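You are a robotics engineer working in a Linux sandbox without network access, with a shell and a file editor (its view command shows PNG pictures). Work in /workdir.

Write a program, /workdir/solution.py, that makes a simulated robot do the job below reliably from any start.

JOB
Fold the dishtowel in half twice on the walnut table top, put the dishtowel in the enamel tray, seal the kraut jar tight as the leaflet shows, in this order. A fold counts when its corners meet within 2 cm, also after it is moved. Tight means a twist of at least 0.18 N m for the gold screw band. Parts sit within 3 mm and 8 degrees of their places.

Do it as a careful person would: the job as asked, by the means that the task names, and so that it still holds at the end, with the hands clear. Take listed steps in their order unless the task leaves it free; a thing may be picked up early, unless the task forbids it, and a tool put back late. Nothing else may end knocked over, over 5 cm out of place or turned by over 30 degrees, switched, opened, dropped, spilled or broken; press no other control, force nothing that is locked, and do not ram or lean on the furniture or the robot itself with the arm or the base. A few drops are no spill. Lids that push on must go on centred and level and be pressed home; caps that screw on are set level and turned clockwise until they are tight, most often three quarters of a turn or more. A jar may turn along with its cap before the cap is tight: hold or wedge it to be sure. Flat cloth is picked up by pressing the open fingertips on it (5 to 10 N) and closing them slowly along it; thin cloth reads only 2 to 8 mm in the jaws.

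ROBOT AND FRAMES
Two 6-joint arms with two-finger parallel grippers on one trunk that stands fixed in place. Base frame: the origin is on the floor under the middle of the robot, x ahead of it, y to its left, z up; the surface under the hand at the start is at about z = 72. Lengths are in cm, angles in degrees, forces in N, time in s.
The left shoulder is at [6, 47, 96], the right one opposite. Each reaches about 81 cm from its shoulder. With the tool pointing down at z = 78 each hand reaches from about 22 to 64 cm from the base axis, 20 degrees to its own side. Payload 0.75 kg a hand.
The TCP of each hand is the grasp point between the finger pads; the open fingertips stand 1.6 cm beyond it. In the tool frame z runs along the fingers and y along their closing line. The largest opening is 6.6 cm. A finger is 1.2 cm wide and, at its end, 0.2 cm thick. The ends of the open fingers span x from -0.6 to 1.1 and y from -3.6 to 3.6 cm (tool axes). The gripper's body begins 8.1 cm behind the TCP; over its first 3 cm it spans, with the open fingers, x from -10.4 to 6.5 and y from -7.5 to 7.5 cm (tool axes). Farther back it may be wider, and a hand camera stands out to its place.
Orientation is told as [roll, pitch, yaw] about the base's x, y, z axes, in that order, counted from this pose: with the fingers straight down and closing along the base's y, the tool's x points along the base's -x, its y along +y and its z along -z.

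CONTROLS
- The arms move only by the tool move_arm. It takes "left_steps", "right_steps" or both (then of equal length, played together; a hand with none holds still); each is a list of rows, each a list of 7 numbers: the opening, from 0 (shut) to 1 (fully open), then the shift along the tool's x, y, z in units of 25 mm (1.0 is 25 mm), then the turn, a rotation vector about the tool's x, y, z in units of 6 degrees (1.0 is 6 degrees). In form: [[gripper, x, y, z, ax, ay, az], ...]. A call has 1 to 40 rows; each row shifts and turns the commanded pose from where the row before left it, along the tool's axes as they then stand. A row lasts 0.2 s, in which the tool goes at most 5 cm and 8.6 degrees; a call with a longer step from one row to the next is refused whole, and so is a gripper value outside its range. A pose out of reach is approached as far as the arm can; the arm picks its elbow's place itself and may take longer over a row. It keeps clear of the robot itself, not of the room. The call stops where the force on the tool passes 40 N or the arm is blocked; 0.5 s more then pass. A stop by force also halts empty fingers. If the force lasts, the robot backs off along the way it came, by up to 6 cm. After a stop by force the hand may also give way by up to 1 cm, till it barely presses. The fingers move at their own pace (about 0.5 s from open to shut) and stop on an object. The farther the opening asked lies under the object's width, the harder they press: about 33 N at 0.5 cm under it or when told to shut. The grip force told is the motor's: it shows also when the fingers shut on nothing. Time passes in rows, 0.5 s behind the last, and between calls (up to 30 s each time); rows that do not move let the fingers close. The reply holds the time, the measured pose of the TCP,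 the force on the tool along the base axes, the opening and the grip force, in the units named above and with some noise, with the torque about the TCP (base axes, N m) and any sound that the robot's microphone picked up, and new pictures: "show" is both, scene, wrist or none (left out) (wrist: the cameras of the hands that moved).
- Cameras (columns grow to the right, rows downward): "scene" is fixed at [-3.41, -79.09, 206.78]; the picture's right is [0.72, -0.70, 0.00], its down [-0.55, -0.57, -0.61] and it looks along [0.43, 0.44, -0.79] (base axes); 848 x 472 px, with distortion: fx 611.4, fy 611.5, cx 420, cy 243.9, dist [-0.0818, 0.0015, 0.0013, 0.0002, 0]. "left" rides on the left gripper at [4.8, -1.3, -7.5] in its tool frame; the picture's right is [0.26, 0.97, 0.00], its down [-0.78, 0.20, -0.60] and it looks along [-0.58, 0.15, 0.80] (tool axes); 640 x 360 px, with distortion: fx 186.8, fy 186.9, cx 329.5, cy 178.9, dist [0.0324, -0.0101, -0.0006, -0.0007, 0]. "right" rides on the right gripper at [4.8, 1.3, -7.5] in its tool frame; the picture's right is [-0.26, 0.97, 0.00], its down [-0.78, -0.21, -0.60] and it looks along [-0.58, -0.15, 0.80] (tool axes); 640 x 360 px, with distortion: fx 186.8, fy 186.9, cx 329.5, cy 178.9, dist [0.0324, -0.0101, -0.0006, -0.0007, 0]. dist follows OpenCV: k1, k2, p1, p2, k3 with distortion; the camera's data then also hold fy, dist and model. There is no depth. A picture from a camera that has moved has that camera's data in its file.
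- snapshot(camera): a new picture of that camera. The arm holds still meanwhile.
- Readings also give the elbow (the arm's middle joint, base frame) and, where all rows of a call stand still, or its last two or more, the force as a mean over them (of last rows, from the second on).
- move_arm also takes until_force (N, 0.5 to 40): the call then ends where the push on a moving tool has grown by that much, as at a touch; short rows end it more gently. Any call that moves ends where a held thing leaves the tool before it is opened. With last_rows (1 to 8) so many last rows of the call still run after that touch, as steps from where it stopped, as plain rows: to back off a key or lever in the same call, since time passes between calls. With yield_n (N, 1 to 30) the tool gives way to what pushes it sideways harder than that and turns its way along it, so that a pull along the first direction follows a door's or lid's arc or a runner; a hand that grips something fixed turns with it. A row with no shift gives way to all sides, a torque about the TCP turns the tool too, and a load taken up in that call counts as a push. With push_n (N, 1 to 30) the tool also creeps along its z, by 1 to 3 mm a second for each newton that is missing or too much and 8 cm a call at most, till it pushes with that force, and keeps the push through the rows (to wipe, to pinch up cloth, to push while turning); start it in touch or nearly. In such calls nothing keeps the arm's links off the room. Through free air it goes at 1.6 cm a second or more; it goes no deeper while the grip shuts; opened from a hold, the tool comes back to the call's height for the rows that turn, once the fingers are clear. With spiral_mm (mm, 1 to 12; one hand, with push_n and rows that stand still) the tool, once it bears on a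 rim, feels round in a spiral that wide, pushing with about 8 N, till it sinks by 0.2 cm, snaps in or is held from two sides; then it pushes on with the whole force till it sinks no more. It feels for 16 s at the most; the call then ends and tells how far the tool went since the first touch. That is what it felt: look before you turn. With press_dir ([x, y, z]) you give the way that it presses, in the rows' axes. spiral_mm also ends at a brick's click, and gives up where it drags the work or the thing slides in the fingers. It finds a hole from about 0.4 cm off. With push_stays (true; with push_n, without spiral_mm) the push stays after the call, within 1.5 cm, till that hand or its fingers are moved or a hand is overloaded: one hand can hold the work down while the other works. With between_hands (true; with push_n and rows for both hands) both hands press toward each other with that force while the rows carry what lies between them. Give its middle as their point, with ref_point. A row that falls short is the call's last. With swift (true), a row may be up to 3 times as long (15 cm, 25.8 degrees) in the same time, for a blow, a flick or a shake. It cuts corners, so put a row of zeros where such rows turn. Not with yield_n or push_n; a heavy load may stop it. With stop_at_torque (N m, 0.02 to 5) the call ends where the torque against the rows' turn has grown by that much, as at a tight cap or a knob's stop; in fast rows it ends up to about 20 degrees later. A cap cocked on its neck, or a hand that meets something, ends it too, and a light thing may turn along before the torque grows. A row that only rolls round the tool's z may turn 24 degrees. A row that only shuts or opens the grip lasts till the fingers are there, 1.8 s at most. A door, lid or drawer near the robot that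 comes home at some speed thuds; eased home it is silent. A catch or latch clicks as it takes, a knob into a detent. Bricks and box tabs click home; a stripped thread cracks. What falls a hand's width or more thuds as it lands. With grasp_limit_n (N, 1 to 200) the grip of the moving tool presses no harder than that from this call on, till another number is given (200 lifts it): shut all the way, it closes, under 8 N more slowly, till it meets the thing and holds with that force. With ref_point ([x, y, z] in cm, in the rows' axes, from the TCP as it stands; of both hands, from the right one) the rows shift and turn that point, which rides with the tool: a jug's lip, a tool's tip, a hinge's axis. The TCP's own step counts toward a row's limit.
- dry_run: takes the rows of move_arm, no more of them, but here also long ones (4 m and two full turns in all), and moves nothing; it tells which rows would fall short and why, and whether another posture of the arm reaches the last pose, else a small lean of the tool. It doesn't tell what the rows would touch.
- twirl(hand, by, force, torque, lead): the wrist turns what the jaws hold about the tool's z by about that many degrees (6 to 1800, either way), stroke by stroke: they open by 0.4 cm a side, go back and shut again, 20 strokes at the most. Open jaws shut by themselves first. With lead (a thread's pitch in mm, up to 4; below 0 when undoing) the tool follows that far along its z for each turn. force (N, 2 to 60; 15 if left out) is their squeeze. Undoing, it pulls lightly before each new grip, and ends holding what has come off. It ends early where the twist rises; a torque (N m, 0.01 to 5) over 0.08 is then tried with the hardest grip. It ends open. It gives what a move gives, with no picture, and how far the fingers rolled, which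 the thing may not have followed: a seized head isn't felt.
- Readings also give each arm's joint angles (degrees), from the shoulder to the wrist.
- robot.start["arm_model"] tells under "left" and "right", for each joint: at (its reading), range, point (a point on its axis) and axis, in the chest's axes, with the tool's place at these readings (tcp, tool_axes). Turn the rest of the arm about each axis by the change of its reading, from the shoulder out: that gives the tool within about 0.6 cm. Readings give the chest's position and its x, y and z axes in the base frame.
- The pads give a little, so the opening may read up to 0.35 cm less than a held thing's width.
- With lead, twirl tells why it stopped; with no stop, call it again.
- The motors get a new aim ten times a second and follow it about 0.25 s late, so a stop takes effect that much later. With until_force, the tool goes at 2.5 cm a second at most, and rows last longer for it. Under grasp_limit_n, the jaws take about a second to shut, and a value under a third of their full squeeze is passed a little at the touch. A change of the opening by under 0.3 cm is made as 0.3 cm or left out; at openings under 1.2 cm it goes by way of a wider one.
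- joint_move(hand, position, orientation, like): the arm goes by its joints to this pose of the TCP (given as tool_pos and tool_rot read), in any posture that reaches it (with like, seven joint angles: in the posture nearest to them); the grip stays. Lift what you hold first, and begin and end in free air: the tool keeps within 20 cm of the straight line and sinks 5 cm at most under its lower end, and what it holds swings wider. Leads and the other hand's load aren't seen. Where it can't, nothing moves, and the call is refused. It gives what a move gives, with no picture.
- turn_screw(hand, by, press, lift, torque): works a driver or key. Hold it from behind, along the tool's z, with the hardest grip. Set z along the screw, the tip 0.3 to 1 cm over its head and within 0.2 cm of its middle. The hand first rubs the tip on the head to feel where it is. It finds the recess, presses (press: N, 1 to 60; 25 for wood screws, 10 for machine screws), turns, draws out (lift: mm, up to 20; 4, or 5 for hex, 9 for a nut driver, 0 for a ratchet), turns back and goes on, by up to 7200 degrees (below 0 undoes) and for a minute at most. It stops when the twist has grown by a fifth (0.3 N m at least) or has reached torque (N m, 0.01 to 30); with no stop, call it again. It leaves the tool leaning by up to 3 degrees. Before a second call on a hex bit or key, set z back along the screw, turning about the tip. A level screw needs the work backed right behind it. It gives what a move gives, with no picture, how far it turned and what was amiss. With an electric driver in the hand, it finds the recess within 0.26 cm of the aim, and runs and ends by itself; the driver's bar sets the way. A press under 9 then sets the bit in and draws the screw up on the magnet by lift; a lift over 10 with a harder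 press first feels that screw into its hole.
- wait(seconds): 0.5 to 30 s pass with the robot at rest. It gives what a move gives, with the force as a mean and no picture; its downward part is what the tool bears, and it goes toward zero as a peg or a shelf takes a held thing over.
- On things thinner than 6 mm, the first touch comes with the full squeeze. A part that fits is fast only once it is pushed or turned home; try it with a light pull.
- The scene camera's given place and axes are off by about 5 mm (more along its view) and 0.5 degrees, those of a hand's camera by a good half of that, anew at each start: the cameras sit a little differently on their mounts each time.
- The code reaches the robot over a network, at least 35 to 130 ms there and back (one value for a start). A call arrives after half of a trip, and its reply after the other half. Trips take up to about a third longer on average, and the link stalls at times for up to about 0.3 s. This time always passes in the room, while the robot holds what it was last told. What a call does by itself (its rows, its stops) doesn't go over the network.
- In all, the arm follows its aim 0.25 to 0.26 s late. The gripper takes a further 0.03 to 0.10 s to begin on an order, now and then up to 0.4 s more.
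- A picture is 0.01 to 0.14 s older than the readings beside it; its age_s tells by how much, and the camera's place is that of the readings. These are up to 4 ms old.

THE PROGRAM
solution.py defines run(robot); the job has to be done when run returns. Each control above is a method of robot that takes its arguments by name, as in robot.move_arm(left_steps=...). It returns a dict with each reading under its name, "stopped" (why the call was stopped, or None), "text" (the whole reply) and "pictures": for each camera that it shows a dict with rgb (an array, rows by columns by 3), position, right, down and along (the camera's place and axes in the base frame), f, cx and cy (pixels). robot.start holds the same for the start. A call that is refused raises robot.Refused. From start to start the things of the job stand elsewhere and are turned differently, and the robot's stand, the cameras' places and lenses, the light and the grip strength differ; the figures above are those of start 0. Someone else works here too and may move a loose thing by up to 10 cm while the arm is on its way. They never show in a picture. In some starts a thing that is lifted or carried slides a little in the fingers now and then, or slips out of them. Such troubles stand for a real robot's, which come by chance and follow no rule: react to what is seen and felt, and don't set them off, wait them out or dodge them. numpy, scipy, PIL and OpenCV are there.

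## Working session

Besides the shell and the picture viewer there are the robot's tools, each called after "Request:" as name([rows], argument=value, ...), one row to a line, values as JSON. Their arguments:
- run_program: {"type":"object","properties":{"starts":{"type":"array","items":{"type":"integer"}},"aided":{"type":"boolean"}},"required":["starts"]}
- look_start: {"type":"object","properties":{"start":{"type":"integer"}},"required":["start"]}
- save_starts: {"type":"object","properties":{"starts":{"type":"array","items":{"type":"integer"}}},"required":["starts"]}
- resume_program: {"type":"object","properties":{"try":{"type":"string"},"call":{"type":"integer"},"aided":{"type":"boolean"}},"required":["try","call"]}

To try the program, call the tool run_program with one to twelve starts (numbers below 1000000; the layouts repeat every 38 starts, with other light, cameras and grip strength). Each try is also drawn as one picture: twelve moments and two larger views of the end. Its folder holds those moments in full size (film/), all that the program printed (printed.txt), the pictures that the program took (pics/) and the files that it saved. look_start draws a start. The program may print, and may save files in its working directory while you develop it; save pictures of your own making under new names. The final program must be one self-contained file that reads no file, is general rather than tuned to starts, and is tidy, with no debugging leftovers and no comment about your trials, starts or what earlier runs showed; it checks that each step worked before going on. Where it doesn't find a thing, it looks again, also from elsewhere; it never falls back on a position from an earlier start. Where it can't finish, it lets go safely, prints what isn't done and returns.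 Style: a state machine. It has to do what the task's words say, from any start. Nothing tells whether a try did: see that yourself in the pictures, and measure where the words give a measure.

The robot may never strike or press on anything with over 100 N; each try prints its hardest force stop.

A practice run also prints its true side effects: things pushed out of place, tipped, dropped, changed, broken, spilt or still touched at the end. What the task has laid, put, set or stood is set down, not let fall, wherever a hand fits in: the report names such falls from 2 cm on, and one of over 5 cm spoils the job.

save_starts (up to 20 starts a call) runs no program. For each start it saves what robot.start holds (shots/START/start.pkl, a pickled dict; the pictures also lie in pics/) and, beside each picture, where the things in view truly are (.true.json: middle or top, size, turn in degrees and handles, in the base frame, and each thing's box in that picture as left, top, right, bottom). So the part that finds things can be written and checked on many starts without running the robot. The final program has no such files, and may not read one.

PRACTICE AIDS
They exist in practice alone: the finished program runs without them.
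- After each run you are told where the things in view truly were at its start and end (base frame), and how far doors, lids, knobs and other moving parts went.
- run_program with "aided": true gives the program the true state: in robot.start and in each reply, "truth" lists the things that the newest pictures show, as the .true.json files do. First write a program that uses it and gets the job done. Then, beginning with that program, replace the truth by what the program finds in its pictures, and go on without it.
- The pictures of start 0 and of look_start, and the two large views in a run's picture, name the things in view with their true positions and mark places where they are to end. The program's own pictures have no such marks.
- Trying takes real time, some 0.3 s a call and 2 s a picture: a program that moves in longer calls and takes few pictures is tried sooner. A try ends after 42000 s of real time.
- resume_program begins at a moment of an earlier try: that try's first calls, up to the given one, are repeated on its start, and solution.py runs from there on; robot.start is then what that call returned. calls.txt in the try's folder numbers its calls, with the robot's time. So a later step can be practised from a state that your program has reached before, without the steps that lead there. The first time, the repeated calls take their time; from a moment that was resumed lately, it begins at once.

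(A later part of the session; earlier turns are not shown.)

```bash
cd /workdir; ls; cat dev/p4.py; wc -l src/*.py solution.py
```

```text
bak_036
bak_045
dev
mk.sh
mkfinal.sh
ov.py
ov.txt
ov2.py
pics
runs
shots
solution.py
src
start0
v
MODES={'real':[30,32,51,69,49,24],'cloth':[68,70,89,107],'gasket':[3,5]}; FRESH=[30,32,51,69,49,24]; LOOK=[]; KEYS=['OVERHANG','INSET']; POP={}
PLAN={s:[3.0,4.0] for s in(68,70,89,107)}
def moved(f): pass
def jar(job):
    if START==49:
        job.handler.inspect('chamber'); log(describe(job.scene.bodies['chamber']))
Job.place_jar=jar
_p=Job.find_parts
def parts2(job):
    if MODE!='gasket': return _p(job)
    true_scene(job.scene); h,rig,arm=job.handler,job.rig,job.rig.left
    for a in rig.arms: h.park(a)
    C=corners(); job.scene.boxes['towel']=Box(C.mean(0),(30,40,0))
    b=h.inspect('gasket'); load,pose=h.grasps(b,40)[0]; h.pick(load,pose)
    spot=h.free_spots(b,b.foot)[0]; tg=Body('gasket',spot).resting(TABLE+.6); h.put_down(tg,tool_axes(bearing(spot-arm.shoulder))); rig.look(arm)
    V=[(0,2.5,14,0),(0,8,14,0),(30,8,14,0),(0,8,200,1),(30,8,200,1),(0,4,14,2),(30,4,14,2),(0,14,14,0),(30,2.5,14,0)]
    if START==5: V=[(0,8,7,0),(20,5,14,0),(0,5,200,1),(-20,8,14,0),(20,14,25,0),(0,2,200,2),(0,5,14,0),(20,5,200,1),(0,2.5,14,0)]
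    for slant,push,limit,how in V:
        t=TAP.T[NAMES['gasket']]; b=Body('gasket',at_height(np.array(t['centre']),TABLE)); job.scene.bodies['gasket']=b
        load=nominal_load('gasket',slant); pose=h.best_pose(load,b,bearing(b.middle-arm.shoulder)+30,('towel',),-3)
        if not pose: log('no pose',slant); continue
        v=h.travel(arm,raised(pose,1.6),6.5,look=True); b=b.aligned([v],[],1.2).fitted([v],[],(1,1,.08,.1,.1,.1)); pose=bringing(load,b.resting(TABLE),pose[1]); op=6.5
        if how==2: pose=pose[0]+pose[1][:,1]*2.34,pose[1]; op=2.0
        rig.move({arm:[(*raised(pose,1),op)]},speed=6,still=1); rig.move({arm:[pose]},speed=5,still=1); rig.settle([arm],.08,2); z0=arm.pose[0][2]; f0=arm.force[2]
        rig.move({arm:[(*raised(pose,-.15),None,-push*UP)]},speed=2,free=False,still=1,may_stop=True); z1=arm.pose[0][2]; f1=arm.force[2]
        if how==1: rig.grip([arm],5.7,5.3,4.9,4.6,4.6,grasp_limit_n=limit)
        else: rig.grip([arm],0,0,grasp_limit_n=limit)
        w=arm.width; z2=arm.pose[0][2]; tz=TAP.T[NAMES['gasket']]['foot_top_z']
        rig.move({arm:[pose,raised(pose,2)]},speed=4,free=False,still=1,may_stop=True); t=TAP.T[NAMES['gasket']]
        log('TRIAL',slant,push,limit,how,'dz',round(z0-pose[0][2],2),round(z1-pose[0][2],2),round(z2-pose[0][2],2),'f',f0,f1,'w',w,arm.width,'z',tz,t['foot_top_z'],t['tilt'],'bz',round(b.foot[2]-72,2))
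        rig.look(arm)
        rig.move({arm:[raised(pose,.1)]},speed=4,free=False,still=1,may_stop=True) if t['foot_top_z'][0]>72.5 else None
        rig.grip([arm],op,op); rig.move({arm:[raised(pose,2)]},speed=6,free=False,may_stop=True)
Job.find_parts=parts2
   314 src/a_base.py
   268 src/b_view.py
   111 src/c_rig.py
   212 src/d_body.py
   160 src/e_scene.py
   300 src/f_hand.py
   279 src/g_seal.py
   573 src/h_towel.py
   264 src/i_job.py
  2644 solution.py
  5125 total
```

```bash
cd /workdir; cat src/a_base.py src/c_rig.py
```

```text
"""Fold a dishtowel twice, lay it in the tray, and seal the kraut jar with its airlock lid.

Lengths are in cm and angles in degrees. A pose is a pair (position, axes as columns).
"""
import collections
import contextlib
import functools
import itertools

import cv2
import numpy as np
from scipy import ndimage, optimize, sparse

X, Y, UP = np.eye(3)
TABLE = 72.0
FINGER = 1.6        # from the TCP to the fingertips
JAWS = 6.6          # largest opening
JOINTS = [0, 1, 3, 4, 5, 6]
POINTING_DOWN = np.diag([-1.0, 1.0, -1.0])
FINGER_SECTIONS = np.array([        # corners of a finger's cross sections, from its inner face
    [[-half, 0, z], [half, 0, z], [half, thick, z], [-half, thick, z]]
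    for z, half, thick in ((1.6, 0.62, 0.25), (0, 0.9, 0.8), (-2.8, 1.5, 2.2), (-3.8, 2.2, 4.0), (-8, 2.4, 4.3))])


class Trouble(Exception):
    """A step did not work."""


# ---------------------------------------------------------------- geometry

def norm(v):
    return np.linalg.norm(v, axis=-1)


def unit(v):
    v = np.asarray(v, float)
    return v / np.maximum(norm(v), 1e-12)[..., None]


def turn(vector):
    """Rotation matrix of a rotation vector."""
    return cv2.Rodrigues(np.radians(np.asarray(vector, float)))[0]


def turn_of(matrix):
    """Rotation vector of a rotation matrix."""
    half = (matrix - matrix.T)[[2, 0, 1], [1, 2, 0]] / 2
    cosine = (np.trace(matrix) - 1) / 2
    if cosine < -0.99:
        return np.degrees(cv2.Rodrigues(np.ascontiguousarray(matrix))[0].ravel())
    return unit(half) * np.degrees(np.arctan2(norm(half), cosine))


def angle(a, b):
    return np.degrees(np.arccos(np.clip(np.sum(unit(a) * unit(b), -1), -1, 1)))


def swing(a, b):
    """The smallest rotation that takes direction a to direction b."""
    return turn(unit(np.cross(a, b) + 1e-9 * Y) * angle(a, b))


def bearing(v):
    return np.degrees(np.arctan2(v[1], v[0]))


def toward(heading):
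    return turn(UP * heading) @ X


def wrap(degrees, period=360):
    return (degrees + period / 2) % period - period / 2


def at_height(point, z):
    return np.array([point[0], point[1], z], float)


def tool_axes(heading, tilt=0.0, roll=0.0):
    """Fingers down with the camera behind them, then tipped forward along the heading."""
    return turn(UP * heading) @ turn(-Y * tilt) @ turn(X * roll) @ POINTING_DOWN


def grid(low, high, step, z):
    """Points over a rectangle of the plane at height z, x along the rows and y along the columns."""
    xs, ys = (np.arange(low[k], high[k], step) for k in (0, 1))
    return np.stack(np.meshgrid(xs, ys, [z], indexing="ij"), -1)[:, :, 0]


def box_distance(beyond):
    """Signed distance from a box, given how far points lie beyond its faces."""
    return norm(np.maximum(beyond, 0)) + np.minimum(beyond.max(-1), 0)


def raised(pose, height):
    return pose[0] + UP * height, pose[1]


def cross_matrix(v):
    return np.cross(np.eye(3), v[..., None, :])


# ---------------------------------------------------------------- arms

class Arm:
    """Kinematics of one arm, with its calibration and an estimate of its joints' friction.

    A joint moves only once its command leads it by more than its friction holds. The lead
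    needed is the middle of that dead band plus or minus its half width; both are tracked.
    """

    STIFFNESS = np.array([300.0, 300, 300, 60, 60, 60])     # N cm per degree
    HALF_BAND = np.array([0.16, 0.0, 0.45, 0.18, 0.25, 0.16])
    FINE_GAIN = np.array([4.0, 22, 6, 2, 2.5, 1.5])         # lead per degree still to go

    def __init__(self, name, reading):
        self.name = name
        model = reading["arm_model"][name]
        chest = np.round(reading["chest position"], 1)
        self.home = np.array(model["at"])[JOINTS]
        self.limits = np.array(model["range"])[JOINTS]
        self.pivots = np.array(model["point"])[JOINTS] + chest
        self.hinges = unit(np.array(model["axis"])[JOINTS])
        self.tool = np.array(model["tcp"]) + chest, turn(turn_of(np.array(model["tool_axes"]).T))
        self.shoulder = self.pivots[1]
        self.hand = np.sign(self.hinges[0, 2])          # the arms are mirror images
        self.wrist_length = norm(self.tool[0] - self.pivots[4])
        self.span = norm(self.pivots[2] - self.shoulder) + norm(self.pivots[4] - self.pivots[2])
        self.offsets, self.sag, self.white = np.zeros(6), np.zeros(6), np.ones(3)
        self.band = np.zeros((6, 2))
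        self.band_doubt = np.tile(np.diag([0.5, 0.04]) ** 2, (6, 1, 1))
        self.read(reading)
        self.opening = self.width
        self.forget_command()
        camera = reading["pictures"][name]
        position, axes = self.command
        self.mount = (axes.T @ (camera["position"] - position), axes.T @ camera_axes(camera))

    def forward(self, q):
        """Tool pose and Jacobian (per degree) for joint angles q."""
        axes, shift, hinges, pivots = np.eye(3), np.zeros(3), [], []
        for hinge, pivot, change in zip(self.hinges, self.pivots, q - self.home):
            hinges.append(axes @ hinge)
            pivots.append(axes @ pivot + shift)
            step = turn(hinge * change)
            shift = shift + axes @ (pivot - step @ pivot)
            axes = axes @ step
        position, hinges = axes @ self.tool[0] + shift, np.array(hinges)
        levers = np.radians(np.cross(hinges, position - np.array(pivots)))
        return position, axes @ self.tool[1], np.vstack([levers.T, hinges.T])

    def inverse(self, position, axes, q):
        for _ in range(60):
            p, r, jacobian = self.forward(q)
            error = np.r_[position - p, turn_of(axes @ r.T)]
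            if np.abs(error).max() < 1e-3:
                break
            step = np.linalg.solve(jacobian.T @ jacobian + 1e-5 * np.eye(6), jacobian.T @ error)
            q = q + step * min(1, 15 / np.abs(step).max())
        return q

    def levers(self, q):
        """Lever of the hand's weight about each joint."""
        _, axes, jacobian = self.forward(q)
        return -np.degrees(jacobian[2]) + np.cross(jacobian[3:].T, 11 * axes[:, 2])[:, 2]

    def true_pose(self, q):
        return self.forward(q + self.offsets + self.sag * self.levers(q))[:2]

    def joints_for(self, position, axes, near=None):
        """Joint readings at which the tool truly has this pose."""
        if near is None:
            near = np.array([0.0, 15, 90, 0, 70, 0])
            near[0] = self.hand * bearing(position - self.wrist_length * axes[:, 2] - self.shoulder)
            upright = swing(axes[:, 2], -UP) @ axes
            near[5] = wrap(near[0] - self.hand * bearing(-upright[:, 0]))
        q = self.inverse(position, axes, near + self.offsets) - self.offsets
        return q - self.sag * self.levers(q)

    def stretch(self, position, axes):
        """How much the arm lacks of being straight."""
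        return self.span - norm(position - self.wrist_length * axes[:, 2] - self.shoulder)

    def reaches(self, position, axes, spare=2.5):
        if self.stretch(position, axes) < spare:
            return False
        q = self.joints_for(position, axes)
        return bool(np.all((q > self.limits[:, 0] + 2) & (q < self.limits[:, 1] - 2)) and abs(q[3]) < 110 and q[4] > 18
                    and norm(self.true_pose(q)[0] - position) < 0.1)

    @property
    def pose(self):
        return self.true_pose(self.q)

    def camera_pose(self, q):
        position, axes = self.true_pose(q)
        return position + axes @ self.mount[0], axes @ self.mount[1]

    def read(self, reading):
        """Take the joint angles, refined by the tool's pose, whose position has finer digits."""
        roll, pitch, yaw = reading[self.name + "_tool_rot"]
        q = np.array(reading[self.name + "_joint angles"])[JOINTS]
        position, axes, jacobian = self.forward(q)
        error = np.r_[reading[self.name + "_tool_pos"] - position, turn_of(tool_axes(yaw, -pitch, roll) @ axes.T)]
        weighted = jacobian.T * [25, 25, 25, 1, 1, 1]
        self.q = q + np.linalg.solve(weighted @ jacobian + np.eye(6), weighted @ error)
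        self.width = reading[self.name + "_gripper_width"]
        self.force = np.array(reading.get(self.name + "_mean force", reading[self.name + "_wrist_force"]))
        self.torque = np.array(reading[self.name + "_wrist_torque"])

    def forget_command(self):
        """The robot has made the measured pose its commanded one."""
        self.aim = self.q.copy()
        self.command = self.forward(self.aim)[:2]
        self.goal, self.push = self.pose, np.zeros(3)
        self.band[:, 0] = 0
        self.band_doubt[:, 0, :] = self.band_doubt[:, :, 0] = 0
        self.band_doubt[:, 0, 0] = 0.3 ** 2

    def dead_band(self, q):
        load = max(self.levers(q)[1], 10)
        middle = self.band[:, 0] + [0, 0.4 - 0.026 * load, 0.05, 0, -0.05, 0]
        half = self.band[:, 1] + self.HALF_BAND + [0, 0.026 * load, 0, 0, 0, 0]
        return middle, np.maximum(half, 0.03)

    def learn_friction(self, before):
        """Kalman update of the dead bands after a move through free air."""
        middle, half = self.dead_band(self.q)
        travel = min(norm(self.q - before), 40)
        self.band_doubt += np.diag([0.04 + 0.008 * travel, 0.001 * travel]) ** 2
        for j in np.flatnonzero(np.abs(self.stroke) > 0.25):
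            row = np.array([1, np.sign(self.stroke[j])])
            surprise = self.farthest[j] - self.q[j] - row[1] * half[j] - middle[j]
            gain = self.band_doubt[j] @ row / (row @ self.band_doubt[j] @ row + 0.08 ** 2)
            self.band[j] += gain * surprise
            self.band_doubt[j] -= np.outer(gain, row @ self.band_doubt[j])
        self.band[:, 0] += 0.5 * (np.abs(self.stroke) <= 0.25) * np.clip(self.wanted - self.q, -0.15, 0.15)

    def error(self):
        """How far the fingers are from their goal."""
        (p0, r0), (p1, r1) = self.pose, self.goal
        return norm(p1 - p0) + 2 * np.radians(norm(turn_of(r0.T @ r1)))

    def split_turn(self, pose):
        """The turn from the goal to a pose, as a swing and a spin that the wrist's range allows."""
        whole, spin = self.goal[1].T @ pose[1], 0.0
        if norm(turn_of(whole)) > (45 if abs(self.q[5]) < 125 else 8):
            spin = self.hand * (self.joints_for(*pose)[5] - self.joints_for(*self.goal)[5])
        return turn_of(whole @ turn(-UP * spin)), spin

    def turn_to(self, pose):
        rest, spin = self.split_turn(pose)
        return norm(rest + UP * spin)

    def path(self, pose, count):
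        """Poses on the straight way from the goal to a pose, which becomes the goal."""
        (p0, r0), (p1, r1) = self.goal, pose
        rest, spin = self.split_turn(pose)
        self.goal = np.array(p1, float), r1
        return [(p0 + (p1 - p0) * t, r0 @ turn(rest * t) @ turn(UP * spin * t))
                for t in np.arange(1, count + 1) / count]

    def row_toward(self, aim, opening):
        """The longest allowed row toward these joint angles."""
        self.aim = aim
        position, axes, _ = self.forward(aim)
        shift = self.command[1].T @ (position - self.command[0])
        spin = turn_of(self.command[1].T @ axes)
        share = 1 / max(1, norm(shift) / 4.9, norm(spin) / 8.5)
        self.arrived = share == 1
        self.command = self.command[0] + self.command[1] @ shift * share, self.command[1] @ turn(spin * share)
        return [float(np.clip(opening / JAWS, 0, 1)), *(shift * share / 2.5).tolist(), *(spin * share / 6).tolist()]

    def rows(self, poses, openings, pushes):
        """Rows that lead each joint by its friction, and by what makes the tool push as asked."""
        rows, q = [], self.q
        self.wanted, self.stroke = self.q, np.zeros(6)
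        for pose, opening, push in zip(poses, openings, pushes):
            q = self.joints_for(*pose, q)
            step = q - self.wanted
            self.stroke = np.where(step * self.stroke < -1e-4, 0, self.stroke) + step
            self.wanted = q
            middle, half = self.dead_band(q)
            lead = middle + half * np.tanh(self.FINE_GAIN * self.stroke / half)
            lead += np.degrees(self.forward(q)[2][:3].T @ push) / self.STIFFNESS
            rows.append(self.row_toward(q + lead, opening))
        while not self.arrived:
            rows.append(self.row_toward(self.aim, self.opening))
        self.farthest = self.aim
        return rows

    def stirring_rows(self, point, shift, radius, phase):
        """Rows that shift a point of the tool and swing it out and back in a level spiral.

        The motion comes mostly from the wrist, so that the big joints keep pressing down.
        """
        position, _, jacobian = self.forward(self.q)
        ease = np.array([0.3, 0, 0.1, 1, 1, 0])
        motion = jacobian[:3] + np.radians(np.cross(jacobian[3:].T, point - position)).T
        joints = ease[:, None] * np.linalg.pinv(motion * ease)
        centre = self.aim + joints @ shift
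        offsets = [radius * np.sin(np.pi * step / 18) ** 0.6 * toward(phase + 55 * step) for step in range(1, 18)]
        return [self.row_toward(centre + joints @ offset, self.opening) for offset in offsets + [np.zeros(3)]]

    def rolling_rows(self, degrees, pace):
        """Rows that turn the last joint alone, clockwise as seen from behind the hand."""
        count, spin = int(np.ceil(abs(degrees) / pace)), turn(UP * degrees)
        self.command, self.goal = (self.command[0], self.command[1] @ spin), (self.goal[0], self.goal[1] @ spin)
        self.aim = self.inverse(*self.command, self.aim + np.eye(6)[5] * self.hand * degrees)
        return [[float(self.opening / JAWS), 0, 0, 0, 0, 0, float(degrees / count / 6)]] * count

    def resting_row(self):
        """A row that takes the lead off the joints, which would else creep on."""
        return self.row_toward(self.wanted + self.dead_band(self.wanted)[0], self.opening)


# ---------------------------------------------------------------- moving

class Rig:
    """The robot, moved in true poses."""

    def __init__(self, robot):
        self.robot = robot
        self.left, self.right = self.arms = [Arm(name, robot.start) for name in ("left", "right")]
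        self.stopped, self.snaps = None, 0

    def call(self, control, **arguments):
        reply = getattr(self.robot, control)(**arguments)
        self.snaps += any(sound in str(reply.get("heard")) for sound in ("snap", "click"))
        if "left_tool_pos" in reply:
            for arm in self.arms:
                arm.read(reply)
        return reply

    def look(self, arm):
        return View(self.call("snapshot", camera=arm.name)["pictures"][arm.name], arm)

    def move(self, plans, speed=14.0, free=True, still=0, may_stop=False, **options):
        """Lead each arm in plans through its list of poses, all in step. Returns the reply.

        A pose may carry two more items: the opening to arrive with, and the force to push with.
        With free set the hands are taken to touch nothing, so that their lag tells of friction.
        """
        tracks = {arm: ([], [], []) for arm in plans}
        for stage in zip(*plans.values()):
            stage = [(way[:2], arm.opening if len(way) < 3 or way[2] is None else way[2], way[3] if len(way) > 3 else 0 * UP)
                     for arm, way in zip(plans, stage)]
            count = int(np.ceil(max(max(norm(pose[0] - arm.goal[0]) / (0.2 * speed), norm(push - arm.push) / 4,
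                                        arm.turn_to(pose) / min(6.5, 0.5 * speed + 1), 1)
                                    for arm, (pose, _, push) in zip(plans, stage))))
            for arm, (pose, opening, push) in zip(plans, stage):
                poses, openings, pushes = tracks[arm]
                poses.extend(arm.path(pose, count))
                openings.extend(np.linspace(arm.opening, opening, count + 1)[1:])
                pushes.extend(np.linspace(arm.push, push, count + 1)[1:])
                arm.opening, arm.push = opening, push
        before = {arm: arm.q for arm in plans}
        rows = {arm: arm.rows(*track) for arm, track in tracks.items()}
        total = max(map(len, rows.values())) + still
        for arm, listed in rows.items():
            listed.extend([[listed[-1][0]] + [0] * 6] * (total - len(listed)))
            if free and still:
                listed.append(arm.resting_row())
        total += bool(free and still)
        show = options.pop("show", None)
        for part in np.array_split(np.arange(total), -(-total // 40)):
            if show and part[-1] == total - 1:
                options["show"] = show
            reply = self.play({arm: [listed[i] for i in part] for arm, listed in rows.items()}, **options)
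            if self.stopped:
                break
        if free and not self.stopped:
            for arm in plans:
                arm.learn_friction(before[arm])
        if self.stopped and not may_stop:
            raise Trouble("a move was cut short: " + self.stopped)
        return reply

    def move_and_look(self, plans, **options):
        pictures = self.move(plans, still=1, show="wrist", **options)["pictures"]
        return [View(pictures[arm.name], arm) for arm in plans]

    def play(self, rows, **options):
        """Play ready-made rows for some arms."""
        reply = self.call("move_arm", **{arm.name + "_steps": listed for arm, listed in rows.items()}, **options)
        self.stopped = reply["stopped"] or next((key for key in reply if "out of reach" in key), None)
        if self.stopped:
            for arm in rows:
                arm.forget_command()
        return reply

    def grip(self, arms, *openings, **options):
        """Take the fingers through these openings while the hands stay as they are."""
        for arm in arms:
            arm.opening = openings[-1]
        return self.play({arm: [[float(opening / JAWS)] + [0] * 6 for opening in openings] for arm in arms}, **options)

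    def roll(self, arm, degrees, pace=20, **options):
        return self.play({arm: arm.rolling_rows(degrees, pace)}, **options)

    def settle(self, arms, within=0.05, tries=6):
        """Correct the hands until they are at their goals. Returns the largest error left."""
        for attempt in range(tries + 1):
            errors = [arm.error() for arm in arms]
            off = [arm for arm, error in zip(arms, errors) if error > within]
            if not off or attempt == tries:
                return max(errors)
            self.move({arm: [arm.goal] for arm in off}, still=1)


CALIBRATION_POSES = [       # of the left hand: x, y, z, heading, tilt, roll
    (33, 16, 98, -25, 15, 0), (38, 15, 91, -40, 15, 10), (46, 16, 89, -50, 5, -10), (48, 20, 90, -10, 5, -14),
    (42, 22, 95, 0, 25, 0), (32, 24, 91, 15, 10, 14), (29, 34, 97, 5, 28, 0), (32, 42, 90, -15, 5, -14),
    (38, 48, 96, -30, 25, 8), (48, 46, 90, -65, 8, 14), (52, 38, 92, -40, 15, -8), (46, 36, 102, -5, 25, 0),
    (44, 32, 90, 35, 5, 0), (38, 28, 100, -20, 5, 0),
]


def survey(rig):
    """Take both hand cameras round the table and return their views."""
    views = []
    for x, y, z, heading, tilt, roll in CALIBRATION_POSES:
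        views += rig.move_and_look({arm: [(np.array([x, side * y, z]), tool_axes(side * heading, tilt, side * roll), JAWS)]
                                    for arm, side in ((rig.left, 1), (rig.right, -1))})
    return views
```

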